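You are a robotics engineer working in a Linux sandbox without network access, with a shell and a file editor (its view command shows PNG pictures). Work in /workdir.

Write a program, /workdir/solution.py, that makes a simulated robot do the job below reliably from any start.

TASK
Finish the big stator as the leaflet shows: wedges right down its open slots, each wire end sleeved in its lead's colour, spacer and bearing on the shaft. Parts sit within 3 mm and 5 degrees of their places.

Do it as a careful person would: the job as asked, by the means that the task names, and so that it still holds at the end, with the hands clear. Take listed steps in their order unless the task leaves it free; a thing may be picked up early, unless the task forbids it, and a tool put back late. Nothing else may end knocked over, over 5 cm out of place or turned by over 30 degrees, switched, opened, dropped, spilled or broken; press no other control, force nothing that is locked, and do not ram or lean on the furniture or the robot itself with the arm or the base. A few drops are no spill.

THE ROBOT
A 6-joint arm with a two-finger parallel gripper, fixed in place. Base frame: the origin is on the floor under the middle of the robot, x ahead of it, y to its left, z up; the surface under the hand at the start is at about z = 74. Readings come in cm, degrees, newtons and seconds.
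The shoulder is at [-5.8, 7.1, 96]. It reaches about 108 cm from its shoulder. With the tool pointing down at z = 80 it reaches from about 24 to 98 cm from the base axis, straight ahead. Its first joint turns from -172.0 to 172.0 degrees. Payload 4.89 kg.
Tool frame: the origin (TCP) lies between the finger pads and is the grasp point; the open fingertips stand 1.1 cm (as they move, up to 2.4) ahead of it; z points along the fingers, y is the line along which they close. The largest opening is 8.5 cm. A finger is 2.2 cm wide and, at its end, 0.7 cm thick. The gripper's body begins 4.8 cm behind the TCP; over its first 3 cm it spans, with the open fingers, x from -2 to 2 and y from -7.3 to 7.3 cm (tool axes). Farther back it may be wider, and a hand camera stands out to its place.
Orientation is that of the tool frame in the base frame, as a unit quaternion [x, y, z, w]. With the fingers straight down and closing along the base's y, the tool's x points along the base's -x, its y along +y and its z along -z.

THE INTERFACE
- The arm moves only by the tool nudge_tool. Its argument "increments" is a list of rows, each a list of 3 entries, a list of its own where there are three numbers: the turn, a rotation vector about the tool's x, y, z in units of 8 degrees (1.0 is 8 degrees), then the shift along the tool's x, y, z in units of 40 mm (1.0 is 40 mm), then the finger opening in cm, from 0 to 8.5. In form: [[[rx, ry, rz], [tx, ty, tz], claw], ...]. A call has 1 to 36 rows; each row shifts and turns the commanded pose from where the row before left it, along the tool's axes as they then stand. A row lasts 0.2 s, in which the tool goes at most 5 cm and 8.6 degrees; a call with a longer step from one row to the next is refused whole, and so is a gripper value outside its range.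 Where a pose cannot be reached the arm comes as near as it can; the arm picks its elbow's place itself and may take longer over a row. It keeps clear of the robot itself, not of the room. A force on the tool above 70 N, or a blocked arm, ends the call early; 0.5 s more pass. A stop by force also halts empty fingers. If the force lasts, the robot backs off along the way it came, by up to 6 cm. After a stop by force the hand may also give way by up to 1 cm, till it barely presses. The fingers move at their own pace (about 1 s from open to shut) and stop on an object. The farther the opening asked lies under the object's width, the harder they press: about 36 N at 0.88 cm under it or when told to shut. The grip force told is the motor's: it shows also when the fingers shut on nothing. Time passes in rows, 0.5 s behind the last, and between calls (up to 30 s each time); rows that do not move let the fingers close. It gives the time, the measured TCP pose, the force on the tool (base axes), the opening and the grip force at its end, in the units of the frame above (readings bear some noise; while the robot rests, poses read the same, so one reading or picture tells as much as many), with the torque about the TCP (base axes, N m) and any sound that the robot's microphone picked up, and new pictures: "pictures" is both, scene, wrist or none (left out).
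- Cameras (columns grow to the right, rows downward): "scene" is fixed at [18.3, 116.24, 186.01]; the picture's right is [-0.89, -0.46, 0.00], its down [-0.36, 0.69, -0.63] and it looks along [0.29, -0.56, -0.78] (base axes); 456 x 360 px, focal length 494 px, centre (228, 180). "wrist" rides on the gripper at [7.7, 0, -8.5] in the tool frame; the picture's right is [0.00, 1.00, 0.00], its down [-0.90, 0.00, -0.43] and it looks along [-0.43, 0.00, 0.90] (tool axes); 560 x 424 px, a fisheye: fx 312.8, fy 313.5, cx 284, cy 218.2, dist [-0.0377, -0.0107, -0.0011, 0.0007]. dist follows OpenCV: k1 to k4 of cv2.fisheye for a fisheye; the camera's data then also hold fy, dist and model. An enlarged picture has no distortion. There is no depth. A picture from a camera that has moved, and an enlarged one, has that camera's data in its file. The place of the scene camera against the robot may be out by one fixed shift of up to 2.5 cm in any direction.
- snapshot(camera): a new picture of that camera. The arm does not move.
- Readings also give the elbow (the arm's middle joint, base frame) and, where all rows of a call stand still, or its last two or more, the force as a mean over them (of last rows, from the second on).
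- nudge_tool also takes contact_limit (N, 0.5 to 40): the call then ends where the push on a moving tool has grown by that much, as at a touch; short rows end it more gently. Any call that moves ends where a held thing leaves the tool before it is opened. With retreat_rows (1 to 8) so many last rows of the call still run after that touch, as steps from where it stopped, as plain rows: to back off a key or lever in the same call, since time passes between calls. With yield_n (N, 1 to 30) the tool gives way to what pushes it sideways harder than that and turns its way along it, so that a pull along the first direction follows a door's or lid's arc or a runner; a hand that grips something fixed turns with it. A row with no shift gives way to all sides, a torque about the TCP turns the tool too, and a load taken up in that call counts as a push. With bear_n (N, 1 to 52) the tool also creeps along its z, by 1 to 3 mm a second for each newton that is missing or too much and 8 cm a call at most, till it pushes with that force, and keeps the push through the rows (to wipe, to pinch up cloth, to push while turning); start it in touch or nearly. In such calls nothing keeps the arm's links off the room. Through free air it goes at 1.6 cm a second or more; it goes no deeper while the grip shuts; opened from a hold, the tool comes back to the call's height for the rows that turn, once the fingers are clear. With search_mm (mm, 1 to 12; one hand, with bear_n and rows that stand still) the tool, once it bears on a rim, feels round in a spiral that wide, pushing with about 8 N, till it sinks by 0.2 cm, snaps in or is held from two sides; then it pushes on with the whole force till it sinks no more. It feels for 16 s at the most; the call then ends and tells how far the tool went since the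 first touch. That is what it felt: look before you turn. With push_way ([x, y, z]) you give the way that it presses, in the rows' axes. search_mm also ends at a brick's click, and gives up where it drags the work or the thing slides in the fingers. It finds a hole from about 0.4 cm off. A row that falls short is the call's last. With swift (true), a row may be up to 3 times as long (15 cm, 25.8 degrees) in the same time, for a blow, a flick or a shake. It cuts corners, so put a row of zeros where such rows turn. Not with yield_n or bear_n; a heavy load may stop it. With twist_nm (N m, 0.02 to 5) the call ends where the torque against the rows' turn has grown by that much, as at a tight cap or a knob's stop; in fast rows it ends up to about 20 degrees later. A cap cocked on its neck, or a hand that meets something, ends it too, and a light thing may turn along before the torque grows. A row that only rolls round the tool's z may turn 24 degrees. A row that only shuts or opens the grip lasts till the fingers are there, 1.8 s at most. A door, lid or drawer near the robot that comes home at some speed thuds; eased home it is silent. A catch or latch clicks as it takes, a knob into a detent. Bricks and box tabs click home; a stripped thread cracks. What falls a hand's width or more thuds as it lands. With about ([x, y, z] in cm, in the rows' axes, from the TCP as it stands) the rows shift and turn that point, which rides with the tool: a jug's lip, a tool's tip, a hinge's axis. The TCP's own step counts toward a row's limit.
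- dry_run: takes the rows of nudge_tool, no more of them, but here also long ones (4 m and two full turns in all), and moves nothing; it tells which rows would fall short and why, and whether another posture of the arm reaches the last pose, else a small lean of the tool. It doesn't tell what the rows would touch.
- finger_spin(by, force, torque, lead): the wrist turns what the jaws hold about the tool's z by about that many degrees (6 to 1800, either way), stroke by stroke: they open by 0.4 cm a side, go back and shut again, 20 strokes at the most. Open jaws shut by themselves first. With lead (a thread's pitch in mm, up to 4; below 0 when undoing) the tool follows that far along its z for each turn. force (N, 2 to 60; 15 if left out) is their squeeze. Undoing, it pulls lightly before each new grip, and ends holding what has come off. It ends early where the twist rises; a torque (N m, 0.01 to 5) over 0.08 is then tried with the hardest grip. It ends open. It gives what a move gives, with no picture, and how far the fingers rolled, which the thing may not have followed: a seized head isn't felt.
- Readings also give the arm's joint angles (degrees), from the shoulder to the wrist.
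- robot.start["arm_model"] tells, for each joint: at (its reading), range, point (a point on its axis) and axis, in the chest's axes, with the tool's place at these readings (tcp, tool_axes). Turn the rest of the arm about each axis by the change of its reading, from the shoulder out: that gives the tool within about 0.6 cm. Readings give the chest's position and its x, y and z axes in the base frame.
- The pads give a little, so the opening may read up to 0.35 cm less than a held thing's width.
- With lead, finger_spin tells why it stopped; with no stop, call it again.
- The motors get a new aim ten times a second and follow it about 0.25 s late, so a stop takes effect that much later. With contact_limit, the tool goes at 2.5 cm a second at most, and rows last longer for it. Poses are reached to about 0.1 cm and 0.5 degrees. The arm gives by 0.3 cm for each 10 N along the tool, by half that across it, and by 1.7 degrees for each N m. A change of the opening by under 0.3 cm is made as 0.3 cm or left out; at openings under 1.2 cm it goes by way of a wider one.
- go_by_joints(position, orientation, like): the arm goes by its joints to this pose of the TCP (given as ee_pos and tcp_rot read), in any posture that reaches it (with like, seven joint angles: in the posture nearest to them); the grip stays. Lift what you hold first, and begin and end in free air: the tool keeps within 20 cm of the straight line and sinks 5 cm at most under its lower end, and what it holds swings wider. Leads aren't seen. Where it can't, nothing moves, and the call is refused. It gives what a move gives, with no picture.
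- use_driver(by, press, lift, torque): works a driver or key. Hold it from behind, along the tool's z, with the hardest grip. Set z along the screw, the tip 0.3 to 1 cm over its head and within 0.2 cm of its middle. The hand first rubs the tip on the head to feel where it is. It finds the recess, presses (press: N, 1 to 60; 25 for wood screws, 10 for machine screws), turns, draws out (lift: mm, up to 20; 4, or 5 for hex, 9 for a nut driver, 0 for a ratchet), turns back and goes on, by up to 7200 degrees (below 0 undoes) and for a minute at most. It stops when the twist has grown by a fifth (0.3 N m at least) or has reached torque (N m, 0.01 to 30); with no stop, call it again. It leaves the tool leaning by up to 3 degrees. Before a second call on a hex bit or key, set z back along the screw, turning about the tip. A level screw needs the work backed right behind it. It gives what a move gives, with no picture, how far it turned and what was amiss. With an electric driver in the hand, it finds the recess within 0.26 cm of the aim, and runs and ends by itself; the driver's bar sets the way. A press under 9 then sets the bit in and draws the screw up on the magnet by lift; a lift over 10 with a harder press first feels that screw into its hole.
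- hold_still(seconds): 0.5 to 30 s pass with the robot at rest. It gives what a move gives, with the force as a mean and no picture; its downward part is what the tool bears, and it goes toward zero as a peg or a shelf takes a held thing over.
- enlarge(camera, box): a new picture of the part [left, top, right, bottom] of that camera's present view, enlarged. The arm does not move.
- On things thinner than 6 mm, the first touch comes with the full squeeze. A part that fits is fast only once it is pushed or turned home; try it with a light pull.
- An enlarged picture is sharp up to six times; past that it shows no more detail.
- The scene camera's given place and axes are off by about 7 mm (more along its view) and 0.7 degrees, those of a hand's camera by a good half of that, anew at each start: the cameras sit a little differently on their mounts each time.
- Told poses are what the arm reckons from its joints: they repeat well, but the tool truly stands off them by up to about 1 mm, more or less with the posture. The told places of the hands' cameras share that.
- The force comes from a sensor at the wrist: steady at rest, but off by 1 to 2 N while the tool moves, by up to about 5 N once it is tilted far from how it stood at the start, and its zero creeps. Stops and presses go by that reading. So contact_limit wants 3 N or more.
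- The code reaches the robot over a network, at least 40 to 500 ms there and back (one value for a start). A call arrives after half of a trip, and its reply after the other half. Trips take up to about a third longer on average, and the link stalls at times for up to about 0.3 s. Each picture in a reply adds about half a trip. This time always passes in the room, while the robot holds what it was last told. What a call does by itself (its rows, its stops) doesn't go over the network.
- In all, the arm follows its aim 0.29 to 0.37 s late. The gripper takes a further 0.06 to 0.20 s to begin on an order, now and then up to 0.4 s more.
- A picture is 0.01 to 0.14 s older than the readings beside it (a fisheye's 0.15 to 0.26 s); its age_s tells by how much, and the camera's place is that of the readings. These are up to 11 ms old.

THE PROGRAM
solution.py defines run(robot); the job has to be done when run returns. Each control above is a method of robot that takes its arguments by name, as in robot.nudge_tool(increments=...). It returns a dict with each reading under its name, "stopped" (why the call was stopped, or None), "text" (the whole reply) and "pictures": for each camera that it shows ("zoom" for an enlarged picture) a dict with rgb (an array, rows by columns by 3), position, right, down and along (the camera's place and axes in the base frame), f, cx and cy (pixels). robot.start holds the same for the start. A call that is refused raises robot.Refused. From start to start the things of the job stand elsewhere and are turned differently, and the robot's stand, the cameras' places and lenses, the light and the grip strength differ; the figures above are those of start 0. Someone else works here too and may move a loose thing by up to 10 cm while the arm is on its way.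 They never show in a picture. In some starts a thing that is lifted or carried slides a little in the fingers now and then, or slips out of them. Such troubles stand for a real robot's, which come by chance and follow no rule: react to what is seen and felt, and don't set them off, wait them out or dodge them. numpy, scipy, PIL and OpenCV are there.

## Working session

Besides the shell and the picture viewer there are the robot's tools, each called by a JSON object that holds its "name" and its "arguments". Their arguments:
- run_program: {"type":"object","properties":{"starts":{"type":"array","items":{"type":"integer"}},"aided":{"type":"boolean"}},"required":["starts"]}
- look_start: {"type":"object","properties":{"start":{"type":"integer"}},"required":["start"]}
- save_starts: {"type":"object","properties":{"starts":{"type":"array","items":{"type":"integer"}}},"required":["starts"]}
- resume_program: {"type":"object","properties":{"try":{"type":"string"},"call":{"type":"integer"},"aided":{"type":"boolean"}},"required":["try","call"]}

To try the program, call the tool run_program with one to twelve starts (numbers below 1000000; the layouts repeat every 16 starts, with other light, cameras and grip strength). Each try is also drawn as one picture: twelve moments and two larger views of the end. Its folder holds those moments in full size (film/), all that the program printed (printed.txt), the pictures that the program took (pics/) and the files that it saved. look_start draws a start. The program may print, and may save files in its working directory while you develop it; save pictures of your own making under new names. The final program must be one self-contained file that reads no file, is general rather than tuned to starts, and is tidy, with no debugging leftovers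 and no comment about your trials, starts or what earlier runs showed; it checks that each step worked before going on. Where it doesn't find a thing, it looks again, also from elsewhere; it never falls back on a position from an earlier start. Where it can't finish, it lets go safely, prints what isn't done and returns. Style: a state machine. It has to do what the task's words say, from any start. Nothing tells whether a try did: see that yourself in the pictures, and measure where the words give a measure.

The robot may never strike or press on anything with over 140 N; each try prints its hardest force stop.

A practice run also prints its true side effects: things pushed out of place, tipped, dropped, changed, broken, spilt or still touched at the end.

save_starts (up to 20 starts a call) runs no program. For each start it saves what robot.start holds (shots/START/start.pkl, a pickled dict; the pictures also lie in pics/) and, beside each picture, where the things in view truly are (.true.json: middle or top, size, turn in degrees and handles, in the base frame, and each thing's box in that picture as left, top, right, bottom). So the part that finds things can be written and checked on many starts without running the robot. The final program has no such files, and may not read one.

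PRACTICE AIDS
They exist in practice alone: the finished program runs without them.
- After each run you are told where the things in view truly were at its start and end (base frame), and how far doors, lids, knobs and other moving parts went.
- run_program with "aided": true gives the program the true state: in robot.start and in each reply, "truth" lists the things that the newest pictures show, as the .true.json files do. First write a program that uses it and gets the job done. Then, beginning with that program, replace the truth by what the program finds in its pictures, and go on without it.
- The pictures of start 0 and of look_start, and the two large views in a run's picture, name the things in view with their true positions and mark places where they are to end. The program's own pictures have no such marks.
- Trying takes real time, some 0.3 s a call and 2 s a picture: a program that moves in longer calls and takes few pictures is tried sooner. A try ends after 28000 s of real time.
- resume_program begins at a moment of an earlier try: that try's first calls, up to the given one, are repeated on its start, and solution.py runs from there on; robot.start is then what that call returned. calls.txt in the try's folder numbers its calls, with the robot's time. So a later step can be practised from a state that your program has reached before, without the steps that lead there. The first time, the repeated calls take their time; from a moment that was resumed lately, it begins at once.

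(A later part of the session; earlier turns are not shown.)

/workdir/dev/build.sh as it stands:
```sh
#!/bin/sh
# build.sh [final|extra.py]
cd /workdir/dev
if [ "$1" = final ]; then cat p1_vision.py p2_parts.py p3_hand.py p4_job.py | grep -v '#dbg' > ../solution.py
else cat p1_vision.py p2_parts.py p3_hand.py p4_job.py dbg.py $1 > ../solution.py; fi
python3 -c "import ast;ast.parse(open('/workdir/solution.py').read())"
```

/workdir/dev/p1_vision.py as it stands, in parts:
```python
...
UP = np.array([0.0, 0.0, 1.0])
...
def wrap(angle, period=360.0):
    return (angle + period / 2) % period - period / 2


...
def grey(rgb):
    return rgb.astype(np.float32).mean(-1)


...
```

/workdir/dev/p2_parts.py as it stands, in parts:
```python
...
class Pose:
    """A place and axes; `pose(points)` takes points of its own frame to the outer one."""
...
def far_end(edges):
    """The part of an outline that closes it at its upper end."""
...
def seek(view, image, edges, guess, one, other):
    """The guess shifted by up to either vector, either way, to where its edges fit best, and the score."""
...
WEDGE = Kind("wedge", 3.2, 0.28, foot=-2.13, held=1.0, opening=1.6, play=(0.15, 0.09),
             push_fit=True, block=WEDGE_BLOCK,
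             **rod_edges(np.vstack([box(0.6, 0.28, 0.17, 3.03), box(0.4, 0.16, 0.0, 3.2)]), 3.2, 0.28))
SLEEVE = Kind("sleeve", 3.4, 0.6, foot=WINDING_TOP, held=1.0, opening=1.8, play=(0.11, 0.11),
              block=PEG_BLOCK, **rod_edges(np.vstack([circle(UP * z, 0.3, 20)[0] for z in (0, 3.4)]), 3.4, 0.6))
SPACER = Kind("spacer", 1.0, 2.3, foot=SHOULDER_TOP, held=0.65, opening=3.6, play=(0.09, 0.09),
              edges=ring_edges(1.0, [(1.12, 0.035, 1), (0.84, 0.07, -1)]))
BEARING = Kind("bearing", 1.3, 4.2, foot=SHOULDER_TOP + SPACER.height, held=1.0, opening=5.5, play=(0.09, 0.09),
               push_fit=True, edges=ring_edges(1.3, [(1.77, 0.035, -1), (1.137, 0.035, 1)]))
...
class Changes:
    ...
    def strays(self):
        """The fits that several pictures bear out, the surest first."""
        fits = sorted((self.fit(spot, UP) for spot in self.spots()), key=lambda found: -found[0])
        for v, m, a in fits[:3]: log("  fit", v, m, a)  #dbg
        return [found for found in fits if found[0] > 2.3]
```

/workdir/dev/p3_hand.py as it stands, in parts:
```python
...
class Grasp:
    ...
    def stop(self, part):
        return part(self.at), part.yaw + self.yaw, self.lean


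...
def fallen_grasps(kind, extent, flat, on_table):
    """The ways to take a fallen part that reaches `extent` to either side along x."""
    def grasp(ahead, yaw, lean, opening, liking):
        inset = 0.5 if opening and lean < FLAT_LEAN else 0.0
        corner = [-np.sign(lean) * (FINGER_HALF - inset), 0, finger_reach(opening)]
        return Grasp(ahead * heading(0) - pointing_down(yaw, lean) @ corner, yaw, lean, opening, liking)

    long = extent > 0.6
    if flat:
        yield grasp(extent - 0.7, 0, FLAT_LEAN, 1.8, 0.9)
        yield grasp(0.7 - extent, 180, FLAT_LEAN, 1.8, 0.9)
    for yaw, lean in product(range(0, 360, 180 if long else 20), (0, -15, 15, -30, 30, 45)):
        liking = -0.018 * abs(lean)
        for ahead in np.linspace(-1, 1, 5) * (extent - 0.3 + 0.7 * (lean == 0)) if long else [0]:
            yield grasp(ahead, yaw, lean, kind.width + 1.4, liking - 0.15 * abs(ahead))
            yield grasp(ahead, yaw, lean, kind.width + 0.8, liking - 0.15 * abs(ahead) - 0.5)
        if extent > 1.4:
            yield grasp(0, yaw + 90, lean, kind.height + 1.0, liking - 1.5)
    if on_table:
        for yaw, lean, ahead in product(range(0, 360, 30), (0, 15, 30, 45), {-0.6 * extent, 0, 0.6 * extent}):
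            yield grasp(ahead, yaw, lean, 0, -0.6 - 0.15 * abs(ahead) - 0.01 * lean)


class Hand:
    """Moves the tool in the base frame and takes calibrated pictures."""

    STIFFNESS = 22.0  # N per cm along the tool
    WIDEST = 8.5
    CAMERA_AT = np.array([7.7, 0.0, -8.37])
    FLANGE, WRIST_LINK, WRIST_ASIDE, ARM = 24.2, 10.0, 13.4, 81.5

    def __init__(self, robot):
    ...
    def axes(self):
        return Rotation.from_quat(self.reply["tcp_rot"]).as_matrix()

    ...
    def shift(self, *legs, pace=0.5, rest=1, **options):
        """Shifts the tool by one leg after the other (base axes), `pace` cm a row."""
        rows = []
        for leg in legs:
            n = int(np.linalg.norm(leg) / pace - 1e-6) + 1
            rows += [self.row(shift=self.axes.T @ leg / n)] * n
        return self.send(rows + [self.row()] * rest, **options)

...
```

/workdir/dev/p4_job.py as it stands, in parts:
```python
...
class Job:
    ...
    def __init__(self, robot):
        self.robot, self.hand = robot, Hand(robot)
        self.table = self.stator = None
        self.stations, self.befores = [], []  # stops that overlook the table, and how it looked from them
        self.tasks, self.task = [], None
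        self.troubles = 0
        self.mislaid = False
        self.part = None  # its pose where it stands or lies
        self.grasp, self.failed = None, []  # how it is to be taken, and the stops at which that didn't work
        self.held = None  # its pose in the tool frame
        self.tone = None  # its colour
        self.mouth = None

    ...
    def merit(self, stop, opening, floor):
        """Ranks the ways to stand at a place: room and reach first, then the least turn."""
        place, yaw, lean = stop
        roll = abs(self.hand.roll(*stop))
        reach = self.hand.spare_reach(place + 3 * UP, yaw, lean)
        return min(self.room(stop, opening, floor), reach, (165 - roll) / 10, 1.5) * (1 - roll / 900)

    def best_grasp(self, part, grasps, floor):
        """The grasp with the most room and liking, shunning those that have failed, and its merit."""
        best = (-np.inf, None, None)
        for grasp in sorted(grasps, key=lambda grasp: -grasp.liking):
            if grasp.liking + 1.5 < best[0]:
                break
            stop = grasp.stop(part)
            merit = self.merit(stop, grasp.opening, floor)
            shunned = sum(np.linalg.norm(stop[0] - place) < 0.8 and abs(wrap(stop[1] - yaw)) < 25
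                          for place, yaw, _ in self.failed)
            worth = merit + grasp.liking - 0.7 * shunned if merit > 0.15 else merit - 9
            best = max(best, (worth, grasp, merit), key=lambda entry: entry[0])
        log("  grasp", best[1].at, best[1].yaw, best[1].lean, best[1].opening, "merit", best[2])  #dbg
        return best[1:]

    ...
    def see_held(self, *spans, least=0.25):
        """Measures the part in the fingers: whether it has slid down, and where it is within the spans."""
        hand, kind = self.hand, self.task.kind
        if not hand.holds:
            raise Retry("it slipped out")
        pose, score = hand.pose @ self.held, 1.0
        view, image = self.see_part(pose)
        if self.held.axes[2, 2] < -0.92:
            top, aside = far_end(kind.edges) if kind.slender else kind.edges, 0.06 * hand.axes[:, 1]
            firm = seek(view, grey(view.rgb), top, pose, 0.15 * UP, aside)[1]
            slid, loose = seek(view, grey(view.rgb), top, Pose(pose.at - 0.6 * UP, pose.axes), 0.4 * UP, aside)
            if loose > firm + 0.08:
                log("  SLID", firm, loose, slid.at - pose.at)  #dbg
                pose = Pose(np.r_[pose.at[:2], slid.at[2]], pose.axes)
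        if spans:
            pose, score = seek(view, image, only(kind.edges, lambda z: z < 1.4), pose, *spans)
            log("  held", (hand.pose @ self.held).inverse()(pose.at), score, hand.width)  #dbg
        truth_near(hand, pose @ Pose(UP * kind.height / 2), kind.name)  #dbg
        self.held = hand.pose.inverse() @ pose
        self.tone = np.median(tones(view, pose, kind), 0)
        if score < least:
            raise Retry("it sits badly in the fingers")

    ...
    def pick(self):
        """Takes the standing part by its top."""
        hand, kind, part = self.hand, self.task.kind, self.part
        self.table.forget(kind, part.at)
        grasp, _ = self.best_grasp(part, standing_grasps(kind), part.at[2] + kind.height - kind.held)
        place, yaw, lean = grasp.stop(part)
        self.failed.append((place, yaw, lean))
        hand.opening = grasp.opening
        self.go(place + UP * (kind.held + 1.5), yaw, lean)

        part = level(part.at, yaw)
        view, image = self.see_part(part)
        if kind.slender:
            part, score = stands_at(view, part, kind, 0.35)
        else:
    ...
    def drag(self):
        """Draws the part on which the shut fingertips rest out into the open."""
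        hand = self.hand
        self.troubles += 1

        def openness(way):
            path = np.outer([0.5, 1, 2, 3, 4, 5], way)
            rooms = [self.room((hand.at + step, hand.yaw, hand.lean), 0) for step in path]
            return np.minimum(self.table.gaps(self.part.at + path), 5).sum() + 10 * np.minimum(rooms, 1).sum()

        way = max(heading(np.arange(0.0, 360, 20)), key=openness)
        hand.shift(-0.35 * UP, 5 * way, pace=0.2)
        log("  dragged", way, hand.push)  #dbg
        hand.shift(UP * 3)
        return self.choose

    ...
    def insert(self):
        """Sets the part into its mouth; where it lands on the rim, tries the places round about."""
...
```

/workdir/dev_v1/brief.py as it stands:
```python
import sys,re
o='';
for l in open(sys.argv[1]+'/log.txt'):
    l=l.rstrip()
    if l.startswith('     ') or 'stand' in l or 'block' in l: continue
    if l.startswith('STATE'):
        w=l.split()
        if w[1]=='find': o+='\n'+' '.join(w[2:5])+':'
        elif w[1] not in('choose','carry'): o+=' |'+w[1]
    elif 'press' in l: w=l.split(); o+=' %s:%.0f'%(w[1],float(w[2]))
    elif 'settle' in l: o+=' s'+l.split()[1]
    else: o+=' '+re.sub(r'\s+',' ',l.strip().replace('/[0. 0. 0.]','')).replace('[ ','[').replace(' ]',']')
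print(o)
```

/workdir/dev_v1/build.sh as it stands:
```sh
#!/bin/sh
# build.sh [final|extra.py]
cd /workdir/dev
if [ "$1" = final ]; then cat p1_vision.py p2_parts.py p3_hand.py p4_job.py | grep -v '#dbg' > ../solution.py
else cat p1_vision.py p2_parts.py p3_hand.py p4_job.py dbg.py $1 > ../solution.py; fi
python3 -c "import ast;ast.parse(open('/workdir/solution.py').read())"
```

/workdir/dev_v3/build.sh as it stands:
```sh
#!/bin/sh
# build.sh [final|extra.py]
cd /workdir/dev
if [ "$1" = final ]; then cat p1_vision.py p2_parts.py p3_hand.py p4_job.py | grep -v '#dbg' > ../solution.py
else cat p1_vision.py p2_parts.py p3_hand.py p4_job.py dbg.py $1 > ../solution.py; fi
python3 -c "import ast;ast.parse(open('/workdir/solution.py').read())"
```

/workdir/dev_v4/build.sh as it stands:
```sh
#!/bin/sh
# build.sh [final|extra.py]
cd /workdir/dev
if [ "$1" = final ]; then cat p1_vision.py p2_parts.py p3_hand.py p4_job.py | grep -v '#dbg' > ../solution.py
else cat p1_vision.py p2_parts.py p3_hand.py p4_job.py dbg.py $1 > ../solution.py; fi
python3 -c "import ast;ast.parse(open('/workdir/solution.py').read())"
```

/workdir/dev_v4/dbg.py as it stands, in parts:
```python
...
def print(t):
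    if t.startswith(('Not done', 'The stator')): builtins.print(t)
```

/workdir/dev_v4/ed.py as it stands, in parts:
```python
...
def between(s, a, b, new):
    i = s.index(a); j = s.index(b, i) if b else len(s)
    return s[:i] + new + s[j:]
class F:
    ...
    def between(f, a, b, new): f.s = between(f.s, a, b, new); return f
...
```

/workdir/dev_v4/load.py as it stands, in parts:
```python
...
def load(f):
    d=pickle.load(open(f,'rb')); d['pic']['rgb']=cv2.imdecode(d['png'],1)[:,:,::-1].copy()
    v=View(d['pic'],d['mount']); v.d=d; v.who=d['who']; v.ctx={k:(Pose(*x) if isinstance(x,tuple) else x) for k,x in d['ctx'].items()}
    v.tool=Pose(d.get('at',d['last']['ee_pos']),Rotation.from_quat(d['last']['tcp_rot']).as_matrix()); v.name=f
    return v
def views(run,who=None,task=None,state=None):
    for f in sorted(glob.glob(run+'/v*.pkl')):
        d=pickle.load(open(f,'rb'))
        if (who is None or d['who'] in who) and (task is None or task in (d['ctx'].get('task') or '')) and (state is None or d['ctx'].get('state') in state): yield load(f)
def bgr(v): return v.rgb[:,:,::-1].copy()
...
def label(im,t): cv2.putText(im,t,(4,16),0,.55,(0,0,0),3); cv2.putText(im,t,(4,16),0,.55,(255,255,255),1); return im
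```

{"name": "run_program", "arguments": {"starts": [16,18,23,27,29,32,42,49], "aided": true}}

```text
start 16: the program ran to its end; ended at 1591 s after 854 calls; force stops 0; side effects: none; picture: runs/030_start16/film.png
truly, at the start (base frame, cm): red sleeve middle [60.9, 31.6, 77.3], turned -90.0 degrees; blue sleeve middle [61.0, 24.0, 77.3], turned -90.0 degrees; black sleeve middle [61.0, 27.8, 77.3], turned -90.0 degrees; brass spacer middle [77.8, 39.5, 74.5], turned 85.0 degrees; sealed bearing middle [69.8, 28.7, 74.6], turned 85.0 degrees
truly, at the end (base frame, cm): slot wedge middle [57.9, 46.5, 79.9], turned 0.0 degrees; slot wedge middle [58.8, 43.2, 79.9], turned -150.0 degrees; slot wedge middle [61.2, 40.8, 79.9], turned 60.0 degrees; slot wedge middle [67.8, 52.2, 79.9], turned -120.0 degrees; red sleeve middle [63.4, 50.7, 82.9], turned -165.0 degrees; blue sleeve middle [60.6, 48.3, 82.9], turned -159.0 degrees; yellow sleeve middle [60.6, 44.7, 82.9], turned -65.0 degrees; black sleeve middle [63.4, 42.3, 82.9], turned -15.0 degrees; sealed bearing middle [64.5, 46.5, 83.4], turned 75.0 degrees; big unfinished stator middle [64.5, 46.5, 82.1], turned -90.0 degrees; sleeve peg block middle [61.0, 29.6, 75.5], turned -90.0 degrees; slotted wedge block middle [56.3, 67.5, 74.8], turned -93.0 degrees; stator leaflet middle [91.6, 38.7, 87.3], turned -90.0 degrees
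The stator is finished.

start 18: the program ran to its end; ended at 2758 s after 1386 calls; force stops 0; side effects: none; picture: runs/030_start18/film.png
truly, at the start (base frame, cm): slot wedge middle [76.3, 52.7, 76.2], turned -70.0 degrees; slot wedge middle [67.8, 61.1, 76.2], turned -70.0 degrees; slot wedge middle [69.1, 57.7, 76.2], turned -70.0 degrees; slot wedge middle [70.3, 54.4, 76.2], turned -70.0 degrees; slot wedge middle [71.6, 51.0, 76.2], turned -70.0 degrees; slot wedge middle [72.5, 62.8, 76.2], turned -70.0 degrees; slot wedge middle [73.8, 59.5, 76.2], turned -70.0 degrees; slot wedge middle [75.0, 56.1, 76.2], turned -70.0 degrees; brass spacer middle [78.3, 11.3, 74.5], turned 62.0 degrees; sealed bearing middle [67.8, 2.0, 74.6], turned 14.0 degrees; sleeve peg block middle [54.2, 12.1, 75.5], turned -125.0 degrees; big unfinished stator middle [69.5, 31.5, 82.1], turned -90.0 degrees
truly, at the end (base frame, cm): slot wedge middle [63.2, 29.3, 80.8], turned -150.0 degrees; slot wedge middle [63.8, 34.8, 79.9], turned -30.0 degrees; slot wedge middle [70.3, 54.4, 76.2], turned -70.0 degrees; slot wedge middle [72.8, 37.2, 79.9], turned -120.0 degrees; slot wedge middle [66.2, 37.2, 79.9], turned -60.0 degrees; slot wedge middle [62.9, 31.5, 79.9], turned 0.0 degrees; red sleeve middle [55.3, 13.7, 77.3], turned -125.0 degrees; blue sleeve middle [51.0, 7.4, 77.3], turned -125.0 degrees; yellow sleeve middle [57.4, 16.8, 77.3], turned -125.0 degrees; black sleeve middle [53.1, 10.6, 77.3], turned -125.0 degrees; brass spacer middle [78.3, 11.3, 74.5], turned 62.0 degrees; sealed bearing middle [67.8, 2.0, 74.6], turned 14.0 degrees; big unfinished stator middle [69.5, 31.5, 82.1], turned -90.0 degrees; sleeve peg block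 middle [54.2, 12.1, 75.5], turned -125.0 degrees; slotted wedge block middle [72.0, 56.9, 74.8], turned -70.0 degrees; stator leaflet middle [95.6, 24.8, 87.3], turned -91.0 degrees
Not done: wedge at 210 degrees, wedge at 240 degrees, spacer, bearing, blue sleeve, red sleeve, black sleeve, yellow sleeve

start 23: the program ran to its end; ended at 1294 s after 631 calls; force stops 1, the hardest at 70 N; side effects: none; picture: runs/030_start23/film.png
truly, at the start (base frame, cm): red sleeve middle [64.0, 22.9, 77.3], turned -106.0 degrees; blue sleeve middle [61.9, 15.6, 77.3], turned -106.0 degrees; yellow sleeve middle [65.1, 26.6, 77.3], turned -106.0 degrees; black sleeve middle [63.0, 19.3, 77.3], turned -106.0 degrees; brass spacer middle [75.2, 25.0, 74.5], turned 30.0 degrees; sealed bearing middle [82.3, 11.3, 74.6], turned -156.0 degrees
truly, at the end (base frame, cm): slot wedge middle [63.8, 38.2, 79.9], turned -150.0 degrees; slot wedge middle [72.8, 47.3, 79.9], turned -120.0 degrees; slot wedge middle [62.9, 41.5, 79.9], turned 0.0 degrees; slot wedge middle [69.5, 48.2, 79.9], turned -90.0 degrees; slot wedge middle [66.2, 35.8, 79.9], turned -120.0 degrees; red sleeve middle [68.4, 45.7, 82.9], turned -165.0 degrees; blue sleeve middle [65.6, 43.3, 82.9], turned -116.0 degrees; yellow sleeve middle [65.7, 39.8, 82.9], turned -65.0 degrees; black sleeve middle [68.4, 37.4, 82.9], turned -15.0 degrees; sealed bearing middle [69.5, 41.5, 83.4], turned -175.0 degrees; big unfinished stator middle [69.5, 41.5, 82.1], turned -90.0 degrees; sleeve peg block middle [63.5, 21.0, 75.5], turned -106.0 degrees; slotted wedge block middle [71.3, 60.2, 74.8], turned -101.0 degrees; stator leaflet middle [94.4, 38.5, 87.3], turned -94.0 degrees
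The stator is finished.

start 27: the program ran to its end; ended at 1185 s after 618 calls; force stops 0; side effects: none; picture: runs/030_start27/film.png
truly, at the start (base frame, cm): red sleeve middle [46.1, -32.4, 77.3], turned -90.0 degrees; blue sleeve middle [46.0, -40.0, 77.3], turned -90.0 degrees; yellow sleeve middle [46.1, -28.6, 77.3], turned -90.0 degrees; black sleeve middle [46.1, -36.2, 77.3], turned -90.0 degrees; brass spacer middle [69.0, -34.6, 74.5], turned 104.0 degrees; sealed bearing middle [62.1, -35.0, 74.6], turned 69.0 degrees; slotted wedge block middle [63.5, 4.5, 74.8], turned -74.0 degrees
truly, at the end (base frame, cm): slot wedge middle [67.8, -17.8, 79.9], turned -120.0 degrees; slot wedge middle [58.8, -20.2, 79.9], turned 150.0 degrees; slot wedge middle [61.2, -17.8, 79.9], turned -60.0 degrees; slot wedge middle [58.8, -26.8, 79.9], turned -150.0 degrees; slot wedge middle [57.9, -23.5, 79.9], turned -180.0 degrees; red sleeve middle [63.4, -19.3, 82.9], turned -165.0 degrees; blue sleeve middle [60.6, -21.7, 82.9], turned -115.0 degrees; yellow sleeve middle [60.6, -25.3, 82.9], turned -64.0 degrees; black sleeve middle [63.4, -27.7, 82.9], turned -15.0 degrees; sealed bearing middle [64.5, -23.5, 83.4], turned 14.0 degrees; big unfinished stator middle [64.5, -23.5, 82.1], turned -90.0 degrees; sleeve peg block middle [46.1, -34.3, 75.5], turned -90.0 degrees; slotted wedge block middle [63.5, 4.5, 74.8], turned -74.0 degrees; stator leaflet middle [89.8, -28.2, 87.3], turned -86.0 degrees
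The stator is finished.

start 29: the program ran to its end; ended at 1360 s after 726 calls; force stops 0; side effects: none; picture: runs/030_start29/film.png
truly, at the start (base frame, cm): slot wedge middle [67.4, 66.4, 76.2], turned -56.0 degrees; slot wedge middle [57.2, 72.5, 76.2], turned -56.0 degrees; slot wedge middle [59.2, 69.5, 76.2], turned -56.0 degrees; slot wedge middle [61.2, 66.5, 76.2], turned -56.0 degrees; slot wedge middle [63.3, 63.5, 76.2], turned -56.0 degrees; slot wedge middle [61.3, 75.3, 76.2], turned -56.0 degrees; slot wedge middle [63.4, 72.3, 76.2], turned -56.0 degrees; slot wedge middle [65.4, 69.3, 76.2], turned -56.0 degrees; red sleeve middle [62.4, 22.3, 77.3], turned -94.0 degrees; blue sleeve middle [61.9, 14.7, 77.3], turned -94.0 degrees; yellow sleeve middle [62.6, 26.1, 77.3], turned -94.0 degrees; black sleeve middle [62.1, 18.5, 77.3], turned -94.0 degrees; brass spacer middle [68.2, 32.4, 74.5], turned -82.0 degrees; sealed bearing middle [74.8, 23.2, 74.6], turned 21.0 degrees; sleeve peg block middle [62.2, 20.4, 75.5], turned -94.0 degrees
truly, at the end (base frame, cm): slot wedge middle [67.8, 52.3, 79.9], turned -120.0 degrees; slot wedge middle [61.2, 40.8, 79.9], turned 60.0 degrees; slot wedge middle [58.8, 43.2, 79.9], turned -150.0 degrees; slot wedge middle [57.9, 46.5, 79.9], turned 0.0 degrees; slot wedge middle [64.5, 53.2, 79.9], turned -90.0 degrees; slot wedge middle [58.8, 49.8, 79.9], turned -30.0 degrees; red sleeve middle [63.4, 50.6, 82.9], turned -165.0 degrees; blue sleeve middle [60.6, 48.3, 82.9], turned -115.0 degrees; yellow sleeve middle [60.7, 44.7, 82.9], turned -65.0 degrees; black sleeve middle [63.4, 42.5, 82.9], turned -15.0 degrees; sealed bearing middle [64.5, 46.5, 83.4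], turned 16.0 degrees; big unfinished stator middle [64.5, 46.5, 82.1], turned -90.0 degrees; sleeve peg block middle [62.2, 20.4, 75.5], turned -94.0 degrees; slotted wedge block middle [62.4, 69.3, 74.8], turned -56.0 degrees; stator leaflet middle [87.4, 52.6, 87.3], turned -80.0 degrees
The stator is finished.

start 32: the program ran to its end; ended at 1504 s after 792 calls; force stops 0; side effects: none; picture: runs/030_start32/film.png
truly, at the start (base frame, cm): slot wedge middle [54.1, 73.1, 76.2], turned -93.0 degrees; slot wedge middle [53.9, 69.5, 76.2], turned -93.0 degrees; slot wedge middle [53.7, 65.9, 76.2], turned -93.0 degrees; slot wedge middle [53.5, 62.3, 76.2], turned -93.0 degrees; slot wedge middle [59.1, 72.8, 76.2], turned -93.0 degrees; slot wedge middle [58.9, 69.2, 76.2], turned -93.0 degrees; red sleeve middle [60.9, 31.6, 77.3], turned -89.0 degrees; blue sleeve middle [61.0, 24.0, 77.3], turned -89.0 degrees; yellow sleeve middle [60.9, 35.4, 77.3], turned -89.0 degrees; brass spacer middle [77.8, 39.5, 74.5], turned 85.0 degrees; sealed bearing middle [69.8, 28.7, 74.6], turned 85.0 degrees; big unfinished stator middle [64.5, 46.5, 82.1], turned -90.0 degrees; sleeve peg block middle [60.9, 29.7, 75.5], turned -89.0 degrees; slotted wedge block middle [56.3, 67.6, 74.8], turned -93.0 degrees
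truly, at the end (base frame, cm): slot wedge middle [61.2, 40.8, 79.9], turned -120.0 degrees; slot wedge middle [64.5, 39.9, 79.9], turned -90.0 degrees; slot wedge middle [58.8, 43.2, 79.9], turned -150.0 degrees; slot wedge middle [64.5, 53.2, 79.9], turned -90.0 degrees; slot wedge middle [67.8, 52.2, 79.9], turned -120.0 degrees; slot wedge middle [57.9, 46.5, 79.9], turned 0.0 degrees; red sleeve middle [63.4, 50.7, 82.9], turned -166.0 degrees; blue sleeve middle [60.6, 48.3, 82.9], turned -115.0 degrees; yellow sleeve middle [60.6, 44.7, 82.9], turned -65.0 degrees; black sleeve middle [63.3, 42.4, 82.9], turned -16.0 degrees; sealed bearing middle [64.5, 46.5, 83.4], turned 75.0 degrees; big unfinished stator middle [64.5, 46.5, 82.1], turned -90.0 degrees; sleeve peg block middle [60.9, 29.7, 75.5], turned -89.0 degrees; slotted wedge block middle [56.3, 67.6, 74.8], turned -93.0 degrees; stator leaflet middle [91.6, 38.8, 87.3], turned -90.0 degrees
The stator is finished.

start 42: the program ran to its end; ended at 1035 s after 579 calls; force stops 0; side effects: none; picture: runs/030_start42/film.png
truly, at the start (base frame, cm): red sleeve middle [69.7, 18.0, 77.3], turned -59.0 degrees; blue sleeve middle [73.6, 11.5, 77.3], turned -59.0 degrees; yellow sleeve middle [67.7, 21.2, 77.3], turned -59.0 degrees; black sleeve middle [71.6, 14.7, 77.3], turned -59.0 degrees; brass spacer middle [72.8, 31.5, 74.5], turned -146.0 degrees; sealed bearing middle [89.1, 38.6, 74.6], turned -87.0 degrees; slotted wedge block middle [45.2, 55.7, 74.8], turned -13.0 degrees
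truly, at the end (base frame, cm): slot wedge middle [55.9, 41.4, 79.9], turned 15.0 degrees; slot wedge middle [60.5, 49.5, 79.9], turned -75.0 degrees; slot wedge middle [55.9, 44.9, 79.9], turned -15.0 degrees; slot wedge middle [60.5, 36.8, 79.9], turned -105.0 degrees; slot wedge middle [57.6, 38.5, 79.9], turned -135.0 degrees; red sleeve middle [58.5, 45.3, 82.9], turned -120.0 degrees; blue sleeve middle [58.3, 41.6, 82.9], turned -69.0 degrees; yellow sleeve middle [60.8, 39.1, 82.9], turned -20.0 degrees; black sleeve middle [64.4, 39.4, 82.9], turned 30.0 degrees; sealed bearing middle [62.3, 43.2, 83.4], turned -72.0 degrees; big unfinished stator middle [62.2, 43.1, 82.1], turned -45.0 degrees; slotted wedge block middle [45.2, 55.7, 74.8], turned -13.0 degrees; sleeve peg block middle [70.7, 16.4, 75.5], turned -59.0 degrees; stator leaflet middle [71.9, 65.0, 87.3], turned -53.0 degrees
The stator is finished.

start 49: the program ran to its end; ended at 1112 s after 585 calls; force stops 0; side effects: none; picture: runs/030_start49/film.png
truly, at the start (base frame, cm): slot wedge middle [77.1, 40.3, 76.2], turned -100.0 degrees; slot wedge middle [74.0, 51.8, 76.2], turned -100.0 degrees; slot wedge middle [73.4, 48.2, 76.2], turned -100.0 degrees; slot wedge middle [72.8, 44.7, 76.2], turned -100.0 degrees; slot wedge middle [72.2, 41.1, 76.2], turned -100.0 degrees; slot wedge middle [78.9, 50.9, 76.2], turned -100.0 degrees; slot wedge middle [78.3, 47.4, 76.2], turned -100.0 degrees; slot wedge middle [77.7, 43.8, 76.2], turned -100.0 degrees; red sleeve middle [66.9, 3.4, 77.3], turned -96.0 degrees; blue sleeve middle [66.1, -4.2, 77.3], turned -96.0 degrees; yellow sleeve middle [67.3, 7.2, 77.3], turned -96.0 degrees; black sleeve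 middle [66.5, -0.4, 77.3], turned -96.0 degrees; brass spacer middle [84.3, 16.1, 74.5], turned 133.0 degrees; sealed bearing middle [77.3, 2.3, 74.6], turned -106.0 degrees; sleeve peg block middle [66.7, 1.5, 75.5], turned -96.0 degrees
truly, at the end (base frame, cm): slot wedge middle [71.2, 20.8, 79.9], turned -120.0 degrees; slot wedge middle [68.8, 29.8, 79.9], turned -30.0 degrees; slot wedge middle [74.5, 33.2, 79.9], turned -90.0 degrees; slot wedge middle [67.9, 26.6, 79.9], turned 0.0 degrees; slot wedge middle [68.8, 23.2, 79.9], turned -150.0 degrees; red sleeve middle [73.4, 30.6, 82.9], turned -165.0 degrees; blue sleeve middle [70.6, 28.4, 82.9], turned -115.0 degrees; yellow sleeve middle [70.6, 24.7, 82.9], turned -65.0 degrees; black sleeve middle [73.4, 22.4, 82.9], turned -15.0 degrees; sealed bearing middle [74.5, 26.5, 83.4], turned -97.0 degrees; big unfinished stator middle [74.5, 26.5, 82.1], turned -90.0 degrees; sleeve peg block middle [66.7, 1.5, 75.5], turned -96.0 degrees; slotted wedge block middle [75.6, 46.1, 74.8], turned -100.0 degrees; stator leaflet middle [101.1, 34.1, 87.3], turned -88.0 degrees
The stator is finished.
```

```bash
cd /workdir; python3 dev/brief.py runs/030_start18 210 | cut -c1-520 | head -12; echo; grep -n -B7 -A5 "force above\|70 N\|stopped in row.*force on the tool [^c]" runs/030_start23/log.txt | sed 's/  */ /g' | cut -c1-190 | head -30
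```

```text
wedge at 210:
    |pick grasp [0. 0. 4.56] 0 0 1.60 merit 1.49 p 0.72 h 0.62 |insert SLID 0.06 0.15 [0.03 0.01 -0.69] inserted 0.07 |seat seated -0.30 0.10 RETRY it isn't in its place
    |search STRAY [63.2 29.3 80.8] tilt 90 yaw -150.00 views 11 polar [6.69 199.21] stray 5.29 [63.13 29.2 81.1] [-0.49 0.87 0.] 0.55 0.53 grasp [1.26 0. 2.1] 0 45 1.68 merit 0.21 |gather touched 1.03 0.50 RETRY it isn't in the fingers
    |search STRAY [63.2 29.3 80.8] tilt 90 yaw -150.00 views 11 polar [6.69 199.21] stray 5.23 [63.15 29.19 81.11] [0.49 -0.87 -0.02] 0.51 0.51 grasp [2.56 0. 2.1] 0 45 1.68 merit 0.20 |gather touched 1.01 0.20 RETRY it isn't in the fingers
    |search STRAY [63.2 29.3 80.8] tilt 90 yaw -150.00 views 11 polar [6.69 199.21] STRAY [70.3 54.4 76.2] tilt 0 yaw -70.00 views 11 polar [22.91 88.05] stray 5.26 [63.15 29.17 81.1] [0.47 -0.88 -0.03] 0.53 0.53 grasp [-1.26 0. 2.1] 180 45 1.68 merit 0.21 |gather touched 0.99 0.80 RETRY it isn't in the fingers
    |search STRAY [63.2 29.3 80.8] tilt 90 yaw -150.00 views 11 polar [6.69 199.21] stray 5.33 [63.16 29.17 81.11] [0.49 -0.87 -0.01] 0.50 0.52 grasp [-1.32 -0. 2.36] 0 -30 1.68 merit 0.16 |gather touched 0.91 0.00 RETRY it isn't in the fingers
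    |search STRAY [63.2 29.3 80.8] tilt 90 yaw -150.00 views 11 polar [6.69 199.21] STRAY [70.3 54.4 76.2] tilt 0 yaw -70.00 views 11 polar [22.91 88.05] stray 5.35 [63.16 29.18 81.11] [-0.49 0.87 0.01] 0.49 0.54 grasp [1.32 -0. 2.36] 180 -30 1.68 merit 0.15 |gather touched 0.92 0.40 RETRY it isn't in the fingers
    |search STRAY [63.2 29.3 80.8] tilt 90 yaw -150.00 views 11 polar [6.69 199.21] stray 5.34 [63.16 29.17 81.11] [-0.48 0.87 0.02] 0.54 0.52 grasp [-2.56 0. 2.1] 180 45 1.68 merit 0.24 |gather touched 0.99 0.20 RETRY it isn't in the fingers
    |search STRAY [63.2 29.3 80.8] tilt 90 yaw -150.00 views 11 polar [6.69 199.21] STRAY [70.3 54.4 76.2] tilt 0 yaw -70.00 views 11 polar [22.91 88.05] stray 5.36 [63.15 29.16 81.09] [-0.49 0.87 -0.] 0.51 0.52 grasp [1.26 0. 2.1] 0 45 1.68 merit 0.20 |gather touched 1.02 0.80 RETRY it isn't in the fingers

736- press 1.12 25.10
737- . 867 [66.2 35.38 85.01] y59.9 l-0.8 F [-6.3 -2. 30.3] w 0.00 
738- press 1.07 29.90
739- . 869 [66.17 35.36 84.96] y60.0 l-0.9 F [-8.1 -2.6 36.2] w 0.00 
740- press 1.02 35.80
741- . 871 [66.15 35.37 84.85] y60.0 l-0.9 F [-8.9 -2.8 39.9] w 0.00 
742- press 0.91 39.50
743: . 872 [66.07 35.38 83.92] y59.9 l-0.7 F [-1.8 0.6 1.9] w 0.00 stopped in row 4: the force on the tool passed its limit at 70 N (the readings are from after the stop); the c
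744- press -0.02 1.50
745- . 874 [66.07 35.37 83.91] y60.0 l-0.7 F [-2.3 0.3 6.4] w 0.00 
746- seated -0.03 6.00
747- . 876 [66.18 35.38 86.6 ] y60.0 l-0.7 F [-0.3 0.8 -0.5] w 0.00 
748-STATE tick_off wedge at 240 degrees
```

```bash
cd /workdir && n=$(grep -n "STATE carry wedge at 210" runs/030_start18/log.txt | head -1 | cut -d: -f1); sed -n "$((n-4)),$((n+22))p" runs/030_start18/log.txt | sed 's/  */ /g' | cut -c1-150; cat > dev/t35.py <<'EOF'
exec(open('/workdir/dev/load.py').read())
vs=list(views(sys.argv[1],who=sys.argv[3].split(','),task=sys.argv[2]))[:int(sys.argv[4])]
ims=[]
for v in vs:
    im=cv2.resize(bgr(v),(380,380)); ims.append(label(im,v.name[-8:-4]+' '+v.who+' '+v.ctx['state']))
while len(ims)%4: ims.append(ims[0]*0)
cv2.imwrite('m.png',np.vstack([np.hstack(ims[i:i+4]) for i in range(0,len(ims),4)]))
EOF
python3 dev/t35.py runs/030_start18 210 see_part,see_stator 4
```

```text
 . 606 [76.43 52.72 82.18] y20.2 l0.1 F [-0.7 -0.2 0.2] w 0.29 
 # v058 see_part
 held [-0.07 -0.02 0. ] 0.62 0.29
 truth [ 0.02 0.04 -0.03] tilt 0 yaw -70.00
STATE carry wedge at 210 degrees
 . 612 [63.9 28.1 87.1] y-60.2 l-0.2 F [-0.3 -0.5 0.1] w 0.29 
STATE insert wedge at 210 degrees
 # v059 see_stator
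 stator [0.08 0.03 0. ] 0.57 123
 # v060 see_part
 SLID 0.06 0.15 [ 0.03 0.01 -0.69]
 truth [ 0.08 -0.07 0.64] tilt 0 yaw -150.00
 . 615 [63.92 28.08 86.08] y-60.1 l-0.3 F [-0.4 -0.1 0.9] w 0.29 
 settle 1 [0.01 0.03 0.02]
 . 618 [63.91 28.09 85.45] y-60.1 l-0.3 F [-0.8 -0.7 0.9] w 0.29 {'contact_limit': 4} 
 press 0.10 0.00
 . 620 [63.92 28.08 85.34] y-60.1 l-0.3 F [-0.8 -0.2 0.9] w 0.29 {'contact_limit': 4} 
 press -0.01 0.00
 . 622 [63.95 28.1 85.13] y-60.1 l-0.3 F [-0.9 -0.2 4.1] w 0.29 {'contact_limit': 4} 
 press 0.08 3.20
 . 623 [63.95 28.1 85.13] y-60.1 l-0.3 F [-1.3 0.2 5.6] w 0.29 {'contact_limit': 4} 
 press 0.08 4.70
 . 624 [63.97 28.11 85.12] y-60.1 l-0.3 F [-1.8 0. 7.9] w 0.29 {'contact_limit': 4} 
 press 0.07 7.00
 . 626 [63.99 28.12 85.12] y-60.1 l-0.3 F [-2.2 -0.2 9.8] w 0.29 {'contact_limit': 4} 
 press 0.07 8.90
 . 627 [64. 28.12 85.12] y-60.1 l-0.3 F [-1.9 0.1 9.9] w 0.29 {'contact_limit': 4} 
```

View /workdir/m.png

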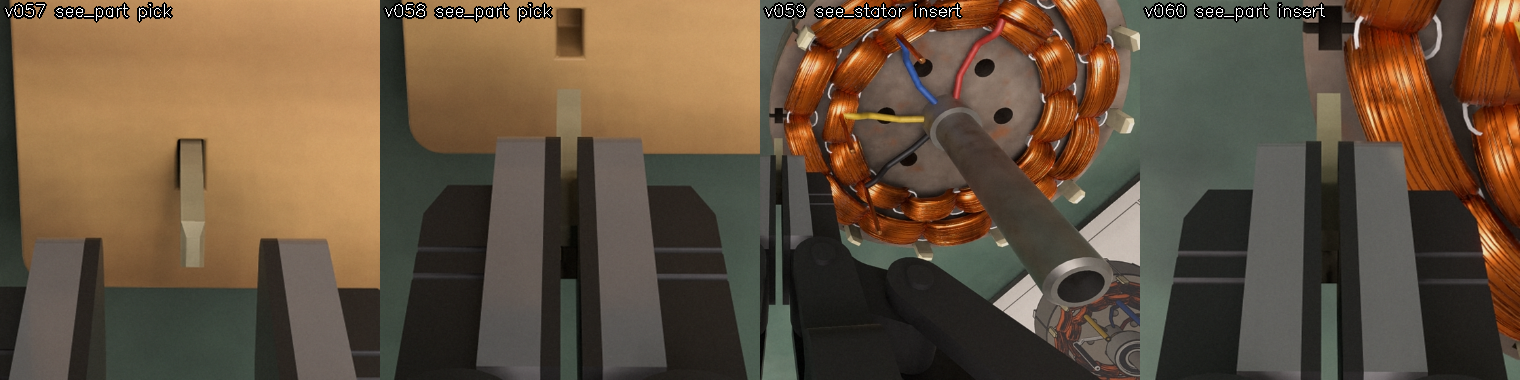

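```bash
cd /workdir && echo "SLID lines:"; for r in runs/02[4-9]_* runs/030_*; do grep -A2 "SLID" $r/log.txt | grep -E "SLID|truth" | sed 's/  */ /g' | paste - - | sed "s|^|${r#runs/} |" | cut -c1-130; done; echo "truth z off:"; for r in runs/02[0-9]_* runs/030_*; do awk -v r=${r#runs/} '/^STATE/{s=$0} /^  truth \[/{t=$0; gsub(/[][]/," ",t); split(t,a," "); if((a[4]<-0.15||a[4]>0.15)&&s~/insert|pick/&&a[4]>-3) print r,s,$0}' $r/log.txt; done | sed 's/  */ /g' | cut -c1-130 | head -30
cat > dev/t36.py <<'EOF'
exec(open('/workdir/dev/load.py').read())
R=[]
for run in sorted(glob.glob('runs/030_*')+glob.glob('runs/026_*')):
    for v in views(run,who=['see_part']):
        c=v.ctx
        if c['state'] not in('insert',) or c['held'] is None or c['held'].axes[2,2]>-.92: continue
        kind=WEDGE if 'wedge' in c['task'] else SLEEVE if 'sleeve' in c['task'] else SPACER if c['task']=='spacer' else BEARING
        pose=v.tool@c['held']; top=far_end(kind.edges) if kind.block else kind.edges; aside=.06*v.tool.axes[:,1]
        g=grey(v.rgb)
        firm=seek(v,g,top,pose,.15*UP,aside)[1]; sl,loose=seek(v,g,top,Pose(pose.at-.6*UP,pose.axes),.4*UP,aside)
        R.append((kind.name,firm,loose))
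for k in('wedge','sleeve','spacer','bearing'):
    a=np.array([r[1:] for r in R if r[0]==k]); print(k,len(a),'firm',np.percentile(a[:,0],[0,5,25,50,100]),'loose',np.percentile(a[:,1],[0,50,75,95,100]),'diff max',np.sort(a[:,1]-a[:,0])[-4:])
EOF
python3 dev/t36.py
```

```text
SLID lines:
030_start18  SLID 0.06 0.15 [ 0.03 0.01 -0.69]	 truth [ 0.08 -0.07 0.64] tilt 0 yaw -150.00
truth z off:
020_start16 STATE pick wedge at 60 degrees truth [0. 0.14 0.16] tilt 0 yaw -93.00
020_start16 STATE insert wedge at 60 degrees truth [0.07 0.16 0.21] tilt 0 yaw -120.00
020_start16 STATE pick wedge at 90 degrees truth [-0.02 0.12 0.22] tilt 0 yaw -93.00
020_start16 STATE insert wedge at 90 degrees truth [0.1 0.1 0.26] tilt 0 yaw -90.00
020_start16 STATE pick wedge at 120 degrees truth [0.02 0.09 0.2 ] tilt 0 yaw -93.00
020_start16 STATE insert wedge at 120 degrees truth [0.16 0.1 0.29] tilt 0 yaw -60.00
020_start16 STATE pick wedge at 270 degrees truth [0.03 0.11 0.21] tilt 0 yaw -93.00
020_start16 STATE insert wedge at 270 degrees truth [0.07 0.17 0.26] tilt 0 yaw -90.00
020_start16 STATE pick wedge at 150 degrees truth [0.05 0.1 0.27] tilt 0 yaw -93.00
020_start16 STATE insert wedge at 150 degrees truth [ 0.05 -0.03 0.16] tilt 0 yaw -30.00
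020_start16 STATE pick wedge at 180 degrees truth [0.02 0.13 0.23] tilt 0 yaw -93.00
020_start16 STATE insert wedge at 180 degrees truth [0.14 0. 0.23] tilt 0 yaw 0.00
020_start16 STATE pick wedge at 210 degrees truth [-0. 0.05 0.24] tilt 0 yaw -93.00
020_start16 STATE insert wedge at 210 degrees truth [-0. -0.1 0.19] tilt 0 yaw 30.00
020_start16 STATE pick wedge at 240 degrees truth [0.05 0.1 0.25] tilt 0 yaw -93.00
020_start16 STATE insert wedge at 240 degrees truth [-0.02 0.1 0.22] tilt 0 yaw -120.00
020_start16 STATE pick spacer truth [0.15 0.03 0.26] tilt 0 yaw 85.00
020_start16 STATE insert spacer truth [0.02 0.1 0.23] tilt 1 yaw 58.00
020_start16 STATE pick bearing truth [0.12 0.11 0.23] tilt 0 yaw 94.00
020_start16 STATE insert bearing truth [-0. 0.09 0.21] tilt 0 yaw 75.00
020_start16 STATE pick blue sleeve truth [0.09 0.06 0.23] tilt 0 yaw -90.00
020_start16 STATE insert blue sleeve truth [0. 0.08 0.2 ] tilt 0 yaw -115.00
020_start16 STATE pick red sleeve truth [0.14 0.08 0.19] tilt 0 yaw -90.00
020_start16 STATE insert red sleeve truth [-0.04 0.07 0.18] tilt 0 yaw -165.00
020_start16 STATE pick black sleeve truth [0.13 0.12 0.22] tilt 0 yaw -90.00
020_start16 STATE insert black sleeve truth [0.03 0.02 0.27] tilt 0 yaw -15.00
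020_start16 STATE pick yellow sleeve truth [0.02 0.03 0.27] tilt 0 yaw -87.00
020_start16 STATE insert yellow sleeve truth [0. 0.14 0.21] tilt 1 yaw -63.00
020_start17 STATE insert wedge at 60 degrees truth [0.05 0.04 0.16] tilt 0 yaw -120.00
020_start23 STATE pick wedge at 60 degrees truth [-0.09 -0.03 0.17] tilt 0 yaw -101.00
wedge 90 firm [0.06 0.25 0.33 0.37 0.88] loose [0.02 0.1  0.17 0.24 0.33] diff max [-0.09 -0.08 -0.03  0.1 ]
sleeve 44 firm [0.55 0.58 0.68 0.72 0.81] loose [0.06 0.19 0.24 0.29 0.32] diff max [-0.38 -0.33 -0.32 -0.27]
spacer 11 firm [0.14 0.15 0.25 0.29 0.36] loose [0.07 0.09 0.1  0.11 0.12] diff max [-0.19 -0.16 -0.09 -0.05]
bearing 11 firm [0.71 0.73 0.78 0.82 0.85] loose [0.12 0.15 0.16 0.17 0.17] diff max [-0.65 -0.65 -0.59 -0.57]
```

```bash
cd /workdir && for r in runs/02[1-9]_* runs/030_*; do awk -v r=${r#runs/} '/^STATE/{s=$0} /^  truth \[/{t=$0; gsub(/[][]/," ",t); split(t,a," "); if(a[4]<-0.2&&s~/insert|pick/) print r,s,$0}' $r/log.txt; done | sed 's/  */ /g' | cut -c1-120 | head; echo; for s in 16 23 27 29 32 42 49; do echo "== $s"; python3 dev/brief.py runs/030_start$s | sed -e 's/STRAY \[[^]]*\] tilt 0 [^]]*\]//g' -e 's/stray [^g]*grasp/grasp/' -e 's/grasp \[[^]]*\]/g/g' -e 's/  */ /g' | cut -c1-250; done | head -70
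```

```text
022_start27 STATE insert wedge at 240 degrees truth [-0.07 -0.15 -0.21] tilt 179 yaw -120.00
022_start27 STATE insert red sleeve truth [-0.1 -0.08 -0.28] tilt 1 yaw -8.00
022_start29 STATE insert bearing truth [-0.21 -0.04 -0.43] tilt 0 yaw 15.00
022_start32 STATE pick bearing truth [-0.1 -0.07 -2.27] tilt 0 yaw 72.00
027_start35 STATE insert wedge at 210 degrees truth [ 0.05 0.1 -0.35] tilt 178 yaw -150.00
027_start37 STATE insert wedge at 270 degrees truth [ 0.09 -0.03 -0.21] tilt 1 yaw 90.00
030_start16 STATE insert wedge at 240 degrees truth [-0.11 -0.09 -0.23] tilt 179 yaw 60.00

== 16
wedge at 60:
 |pick g 180 0 1.60 merit 1.31 p 0.76 h 0.48 RETRY it slipped out
 |search STRAY [68.5 55.6 74.1] tilt 90 yaw -46.00 views 6 polar [10.06 66.26] g 0 15 1.68 merit 0.85 |pick g 180 0 1.60 merit 1.31 p 0.77 h 0.44 |insert inserted -0.03 |seat seated -0.06 18.20
wedge at 90:
 |pick g 180 0 1.60 merit 1.30 p 0.77 h 0.50 RETRY it slipped out
 |search STRAY [68.5 55.6 74.1] tilt 90 yaw -46.00 views 6 polar [10.06 66.26] g 0 15 1.68 merit 0.97 |pick g 180 0 1.60 merit 1.30 p 0.62 h 0.52 |insert inserted -0.03 |seat seated -0.05 12.40
wedge at 180:
 |pick g 180 0 1.60 merit 1.31 p 0.82 RETRY it slipped out
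 |search STRAY [68.5 55.6 74.1] tilt 90 yaw -46.00 views 6 polar [10.06 66.26] g 0 15 1.68 merit 0.76 stray 3.83 [68.47 55.53 74.16] [0.74 0.68 -0.01] 2.03 3.82 g 0 15 1.68 merit 0.73 |pick g 180 0 1.60 merit 1.31 p 0.80 h 0.48 |insert inserted 0.00 
wedge at 240:
 |search STRAY [68.5 55.6 74.1] tilt 90 yaw -46.00 views 6 polar [10.06 66.26] g 0 15 1.68 merit 0.91 |gather lies [0.02 0. 0.] 0.46 0.60 touched 0.16 1.00 |lay_down
 |search STRAY [46.6 46.5 74.1] tilt 90 yaw 47.00 views 11 polar [17.84 179.75] g 0 60.00 1.80 merit 1.39 |gather lies [-0.07 0.08 0.] 0.26 0.74 touched 0.03 2.10 h 0.61 |insert inserted 0.03 |seat seated -0.04 13.60
== 23
wedge at 90:
 |pick g 180 -20 1.60 merit 1.11 p 0.78 RETRY it slipped out
 |search |pick g 180 -20 1.60 merit 1.11 p 0.55 h 0.72 |insert inserted -0.04 |seat seated -0.06 18.60
spacer:
 |pick g 10 0 3.60 merit 1.50 p 0.18 RETRY it isn't where it was
 |pick g 340 0 3.60 merit 1.45 p 0.75 h 0.52 |insert inserted 0.07 |check c 0.08
== 27
wedge at 120:
 |pick g 0 0 1.60 merit 1.34 p 0.85 RETRY it slipped out
 |search g 0 45 1.68 merit -16.84 stray 2.42 [112.54 -32.05 77.39] [-1. -0. 0.] 1.01 1.31 g 0 45 1.08 merit -16.85 stray 2.42 [111.94 -32.05 77.39] [-1. -0. 0.] 1.01 1.31 g 0 45 1.68 merit -16.84 stray 2.42 [111.64 -32.05 77.39] [-1. -0. 0.] 1.01 1.3
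== 29
wedge at 210:
 |pick g 0 0 1.60 merit 1.36 p 0.76 RETRY it slipped out
 |search |pick g 0 0 1.60 merit 1.37 p 0.79 h 0.54 |insert inserted 0.00 |seat seated -0.09 20.90
wedge at 240:
 |pick g 0 0 1.60 merit 1.48 p 0.45 h 0.53 RETRY it slipped out
 |search STRAY [46.5 50.5 74.1] tilt 90 yaw 107.00 views 11 polar [18.55 167.64] g 0 0 1.68 merit 1.46 |gather lies [0.16 -0.02 0.] -0.27 0.63 touched 0.05 -0.10 |lay_down
 |search STRAY [43.9 50.1 74.1] tilt 90 yaw 140.00 views 10 polar [21.02 170.22] g 0 60.00 1.80 merit 1.39 |gather lies [-0.08 0.05 0.] 0.09 0.71 touched 0.01 1.60 h 0.63 |insert inserted 0.00 |seat seated -0.08 13.90
== 32
wedge at 210:
 |pick g 180 0 1.60 merit 1.42 p 0.81 h 0.56 RETRY it slipped out
 |search STRAY [49.8 43.9 74.1] tilt 90 yaw -26.00 views 11 polar [14.79 190.46] g 180 0 1.68 merit 1.50 |gather lies [0.08 0.05 0.] -0.27 0.64 touched 0.06 0.30 |lay_down
 |search STRAY [46.8 43.4 74.1] tilt 90 yaw -135.00 views 11 polar [17.83 190.29] g 0 60.00 1.80 merit 1.39 |gather lies [-0.01 -0. 0.] 0.77 0.82 touched -0.02 0.80 h 0.73 |insert inserted 0.02 |seat seated -0.09 18.20
spacer:
 |pick g 20 0 3.60 merit 1.50 p 0.76 RETRY it slipped out
 |pick g 20 0 3.60 merit 1.50 p 0.74 h 0.48 RETRY it slipped out
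 |pick g 310 0 3.60 merit 1.38 p 0.10 RETRY it isn't where it was
 |pick g 120 -5 3.60 merit 1.33 p 0.14 RETRY it isn't where it was
 |pick g 20 10 3.60 merit 1.50 p 0.11 RETRY it isn't where it was
 |search STRAY [76.2 41.2 75.2] tilt 90 yaw 156.00 views 11 polar [13.02 335.65] g 340 15 3.70 merit 1.44 |gather touched 0.06 1.20 |lay_down
 |pick g 30 0 3.60 merit 1.50 p 0.70 h 0.41 |insert inserted 0.06 |check c 0.04
== 42
== 49
red sleeve:
 |pick g 180 0 1.80 merit 1.39 p 0.78 h 0.63 |insert missed (0, 0) missed (0, 1) missed (0, -1) inserted 0.09 |check c 0.09
```

```bash
cd /workdir && cat > /tmp/e.py <<'EOF'
import sys
sys.path.insert(0,'/workdir/dev'); from ed import *
with F('p2') as f:
    f.sub("if found[0] > 2.3]","if found[0] > 2.7]")
with F('p3') as f:
    f.between("    if on_table:\n","class Hand:",'''    if long or not kind.slender:
        for yaw, lean, ahead in product(range(0, 360, 30), (0, 15, 30, 45), {-0.6 * extent, 0, 0.6 * extent}):
            yield grasp(ahead, yaw, lean, 0, (-0.6 if on_table else -1.2) - 0.15 * abs(ahead) - 0.01 * lean)


''')
with F('p4') as f:
    f.sub("if loose > firm + 0.08:","if loose > max(firm + 0.08, 0.22):")
    f.between('''            shunned = sum(''','''            best = max(best''','''            worth = merit + grasp.liking - self.doubt(stop, grasp.opening) if merit > 0.15 else merit - 9
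''')
    f.sub('''    def best_grasp(self''','''    def doubt(self, stop, opening):
        """How much the failed grasps speak against this one: those of its sort nearby, and the same one again."""
        apart = [(np.linalg.norm(stop[0] - place), abs(wrap(stop[1] - yaw)))
                 for place, yaw, tried in self.failed if (tried == 0) == (opening == 0)]
        return sum(0.5 * (way < 6) + 0.5 * (way < 0.8 and angle < 25) for way, angle in apart)

    def best_grasp(self''')
    f.sub('''"""The grasp with the most room and liking, shunning those that have failed, and its merit."""''','''"""The grasp with the most room and liking and the least doubt, and its merit."""''')
    assert f.s.count("self.failed.append((place, yaw, lean))")==2
    f.s=f.s.replace("self.failed.append((place, yaw, lean))","self.failed.append((place, yaw, grasp.opening))")
    f.sub("# how it is to be taken, and the stops at which that didn't work","# how it is to be taken, and (place, yaw, opening) of vain tries")
    f.sub('''        hand.shift(-0.35 * UP, 5 * way, pace=0.2)
''','''        hand.shift(-0.35 * UP, pace=0.2)
        hand.shift(5 * way, pace=0.2, contact_limit=10)
''')
EOF
python3 /tmp/e.py && sh dev/build.sh; grep -n "STATE search wedge at 210" runs/030_start18/log.txt | head -1; grep -c . runs/030_start18/calls.txt
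```

```text
618:STATE search wedge at 210 degrees
1386
```

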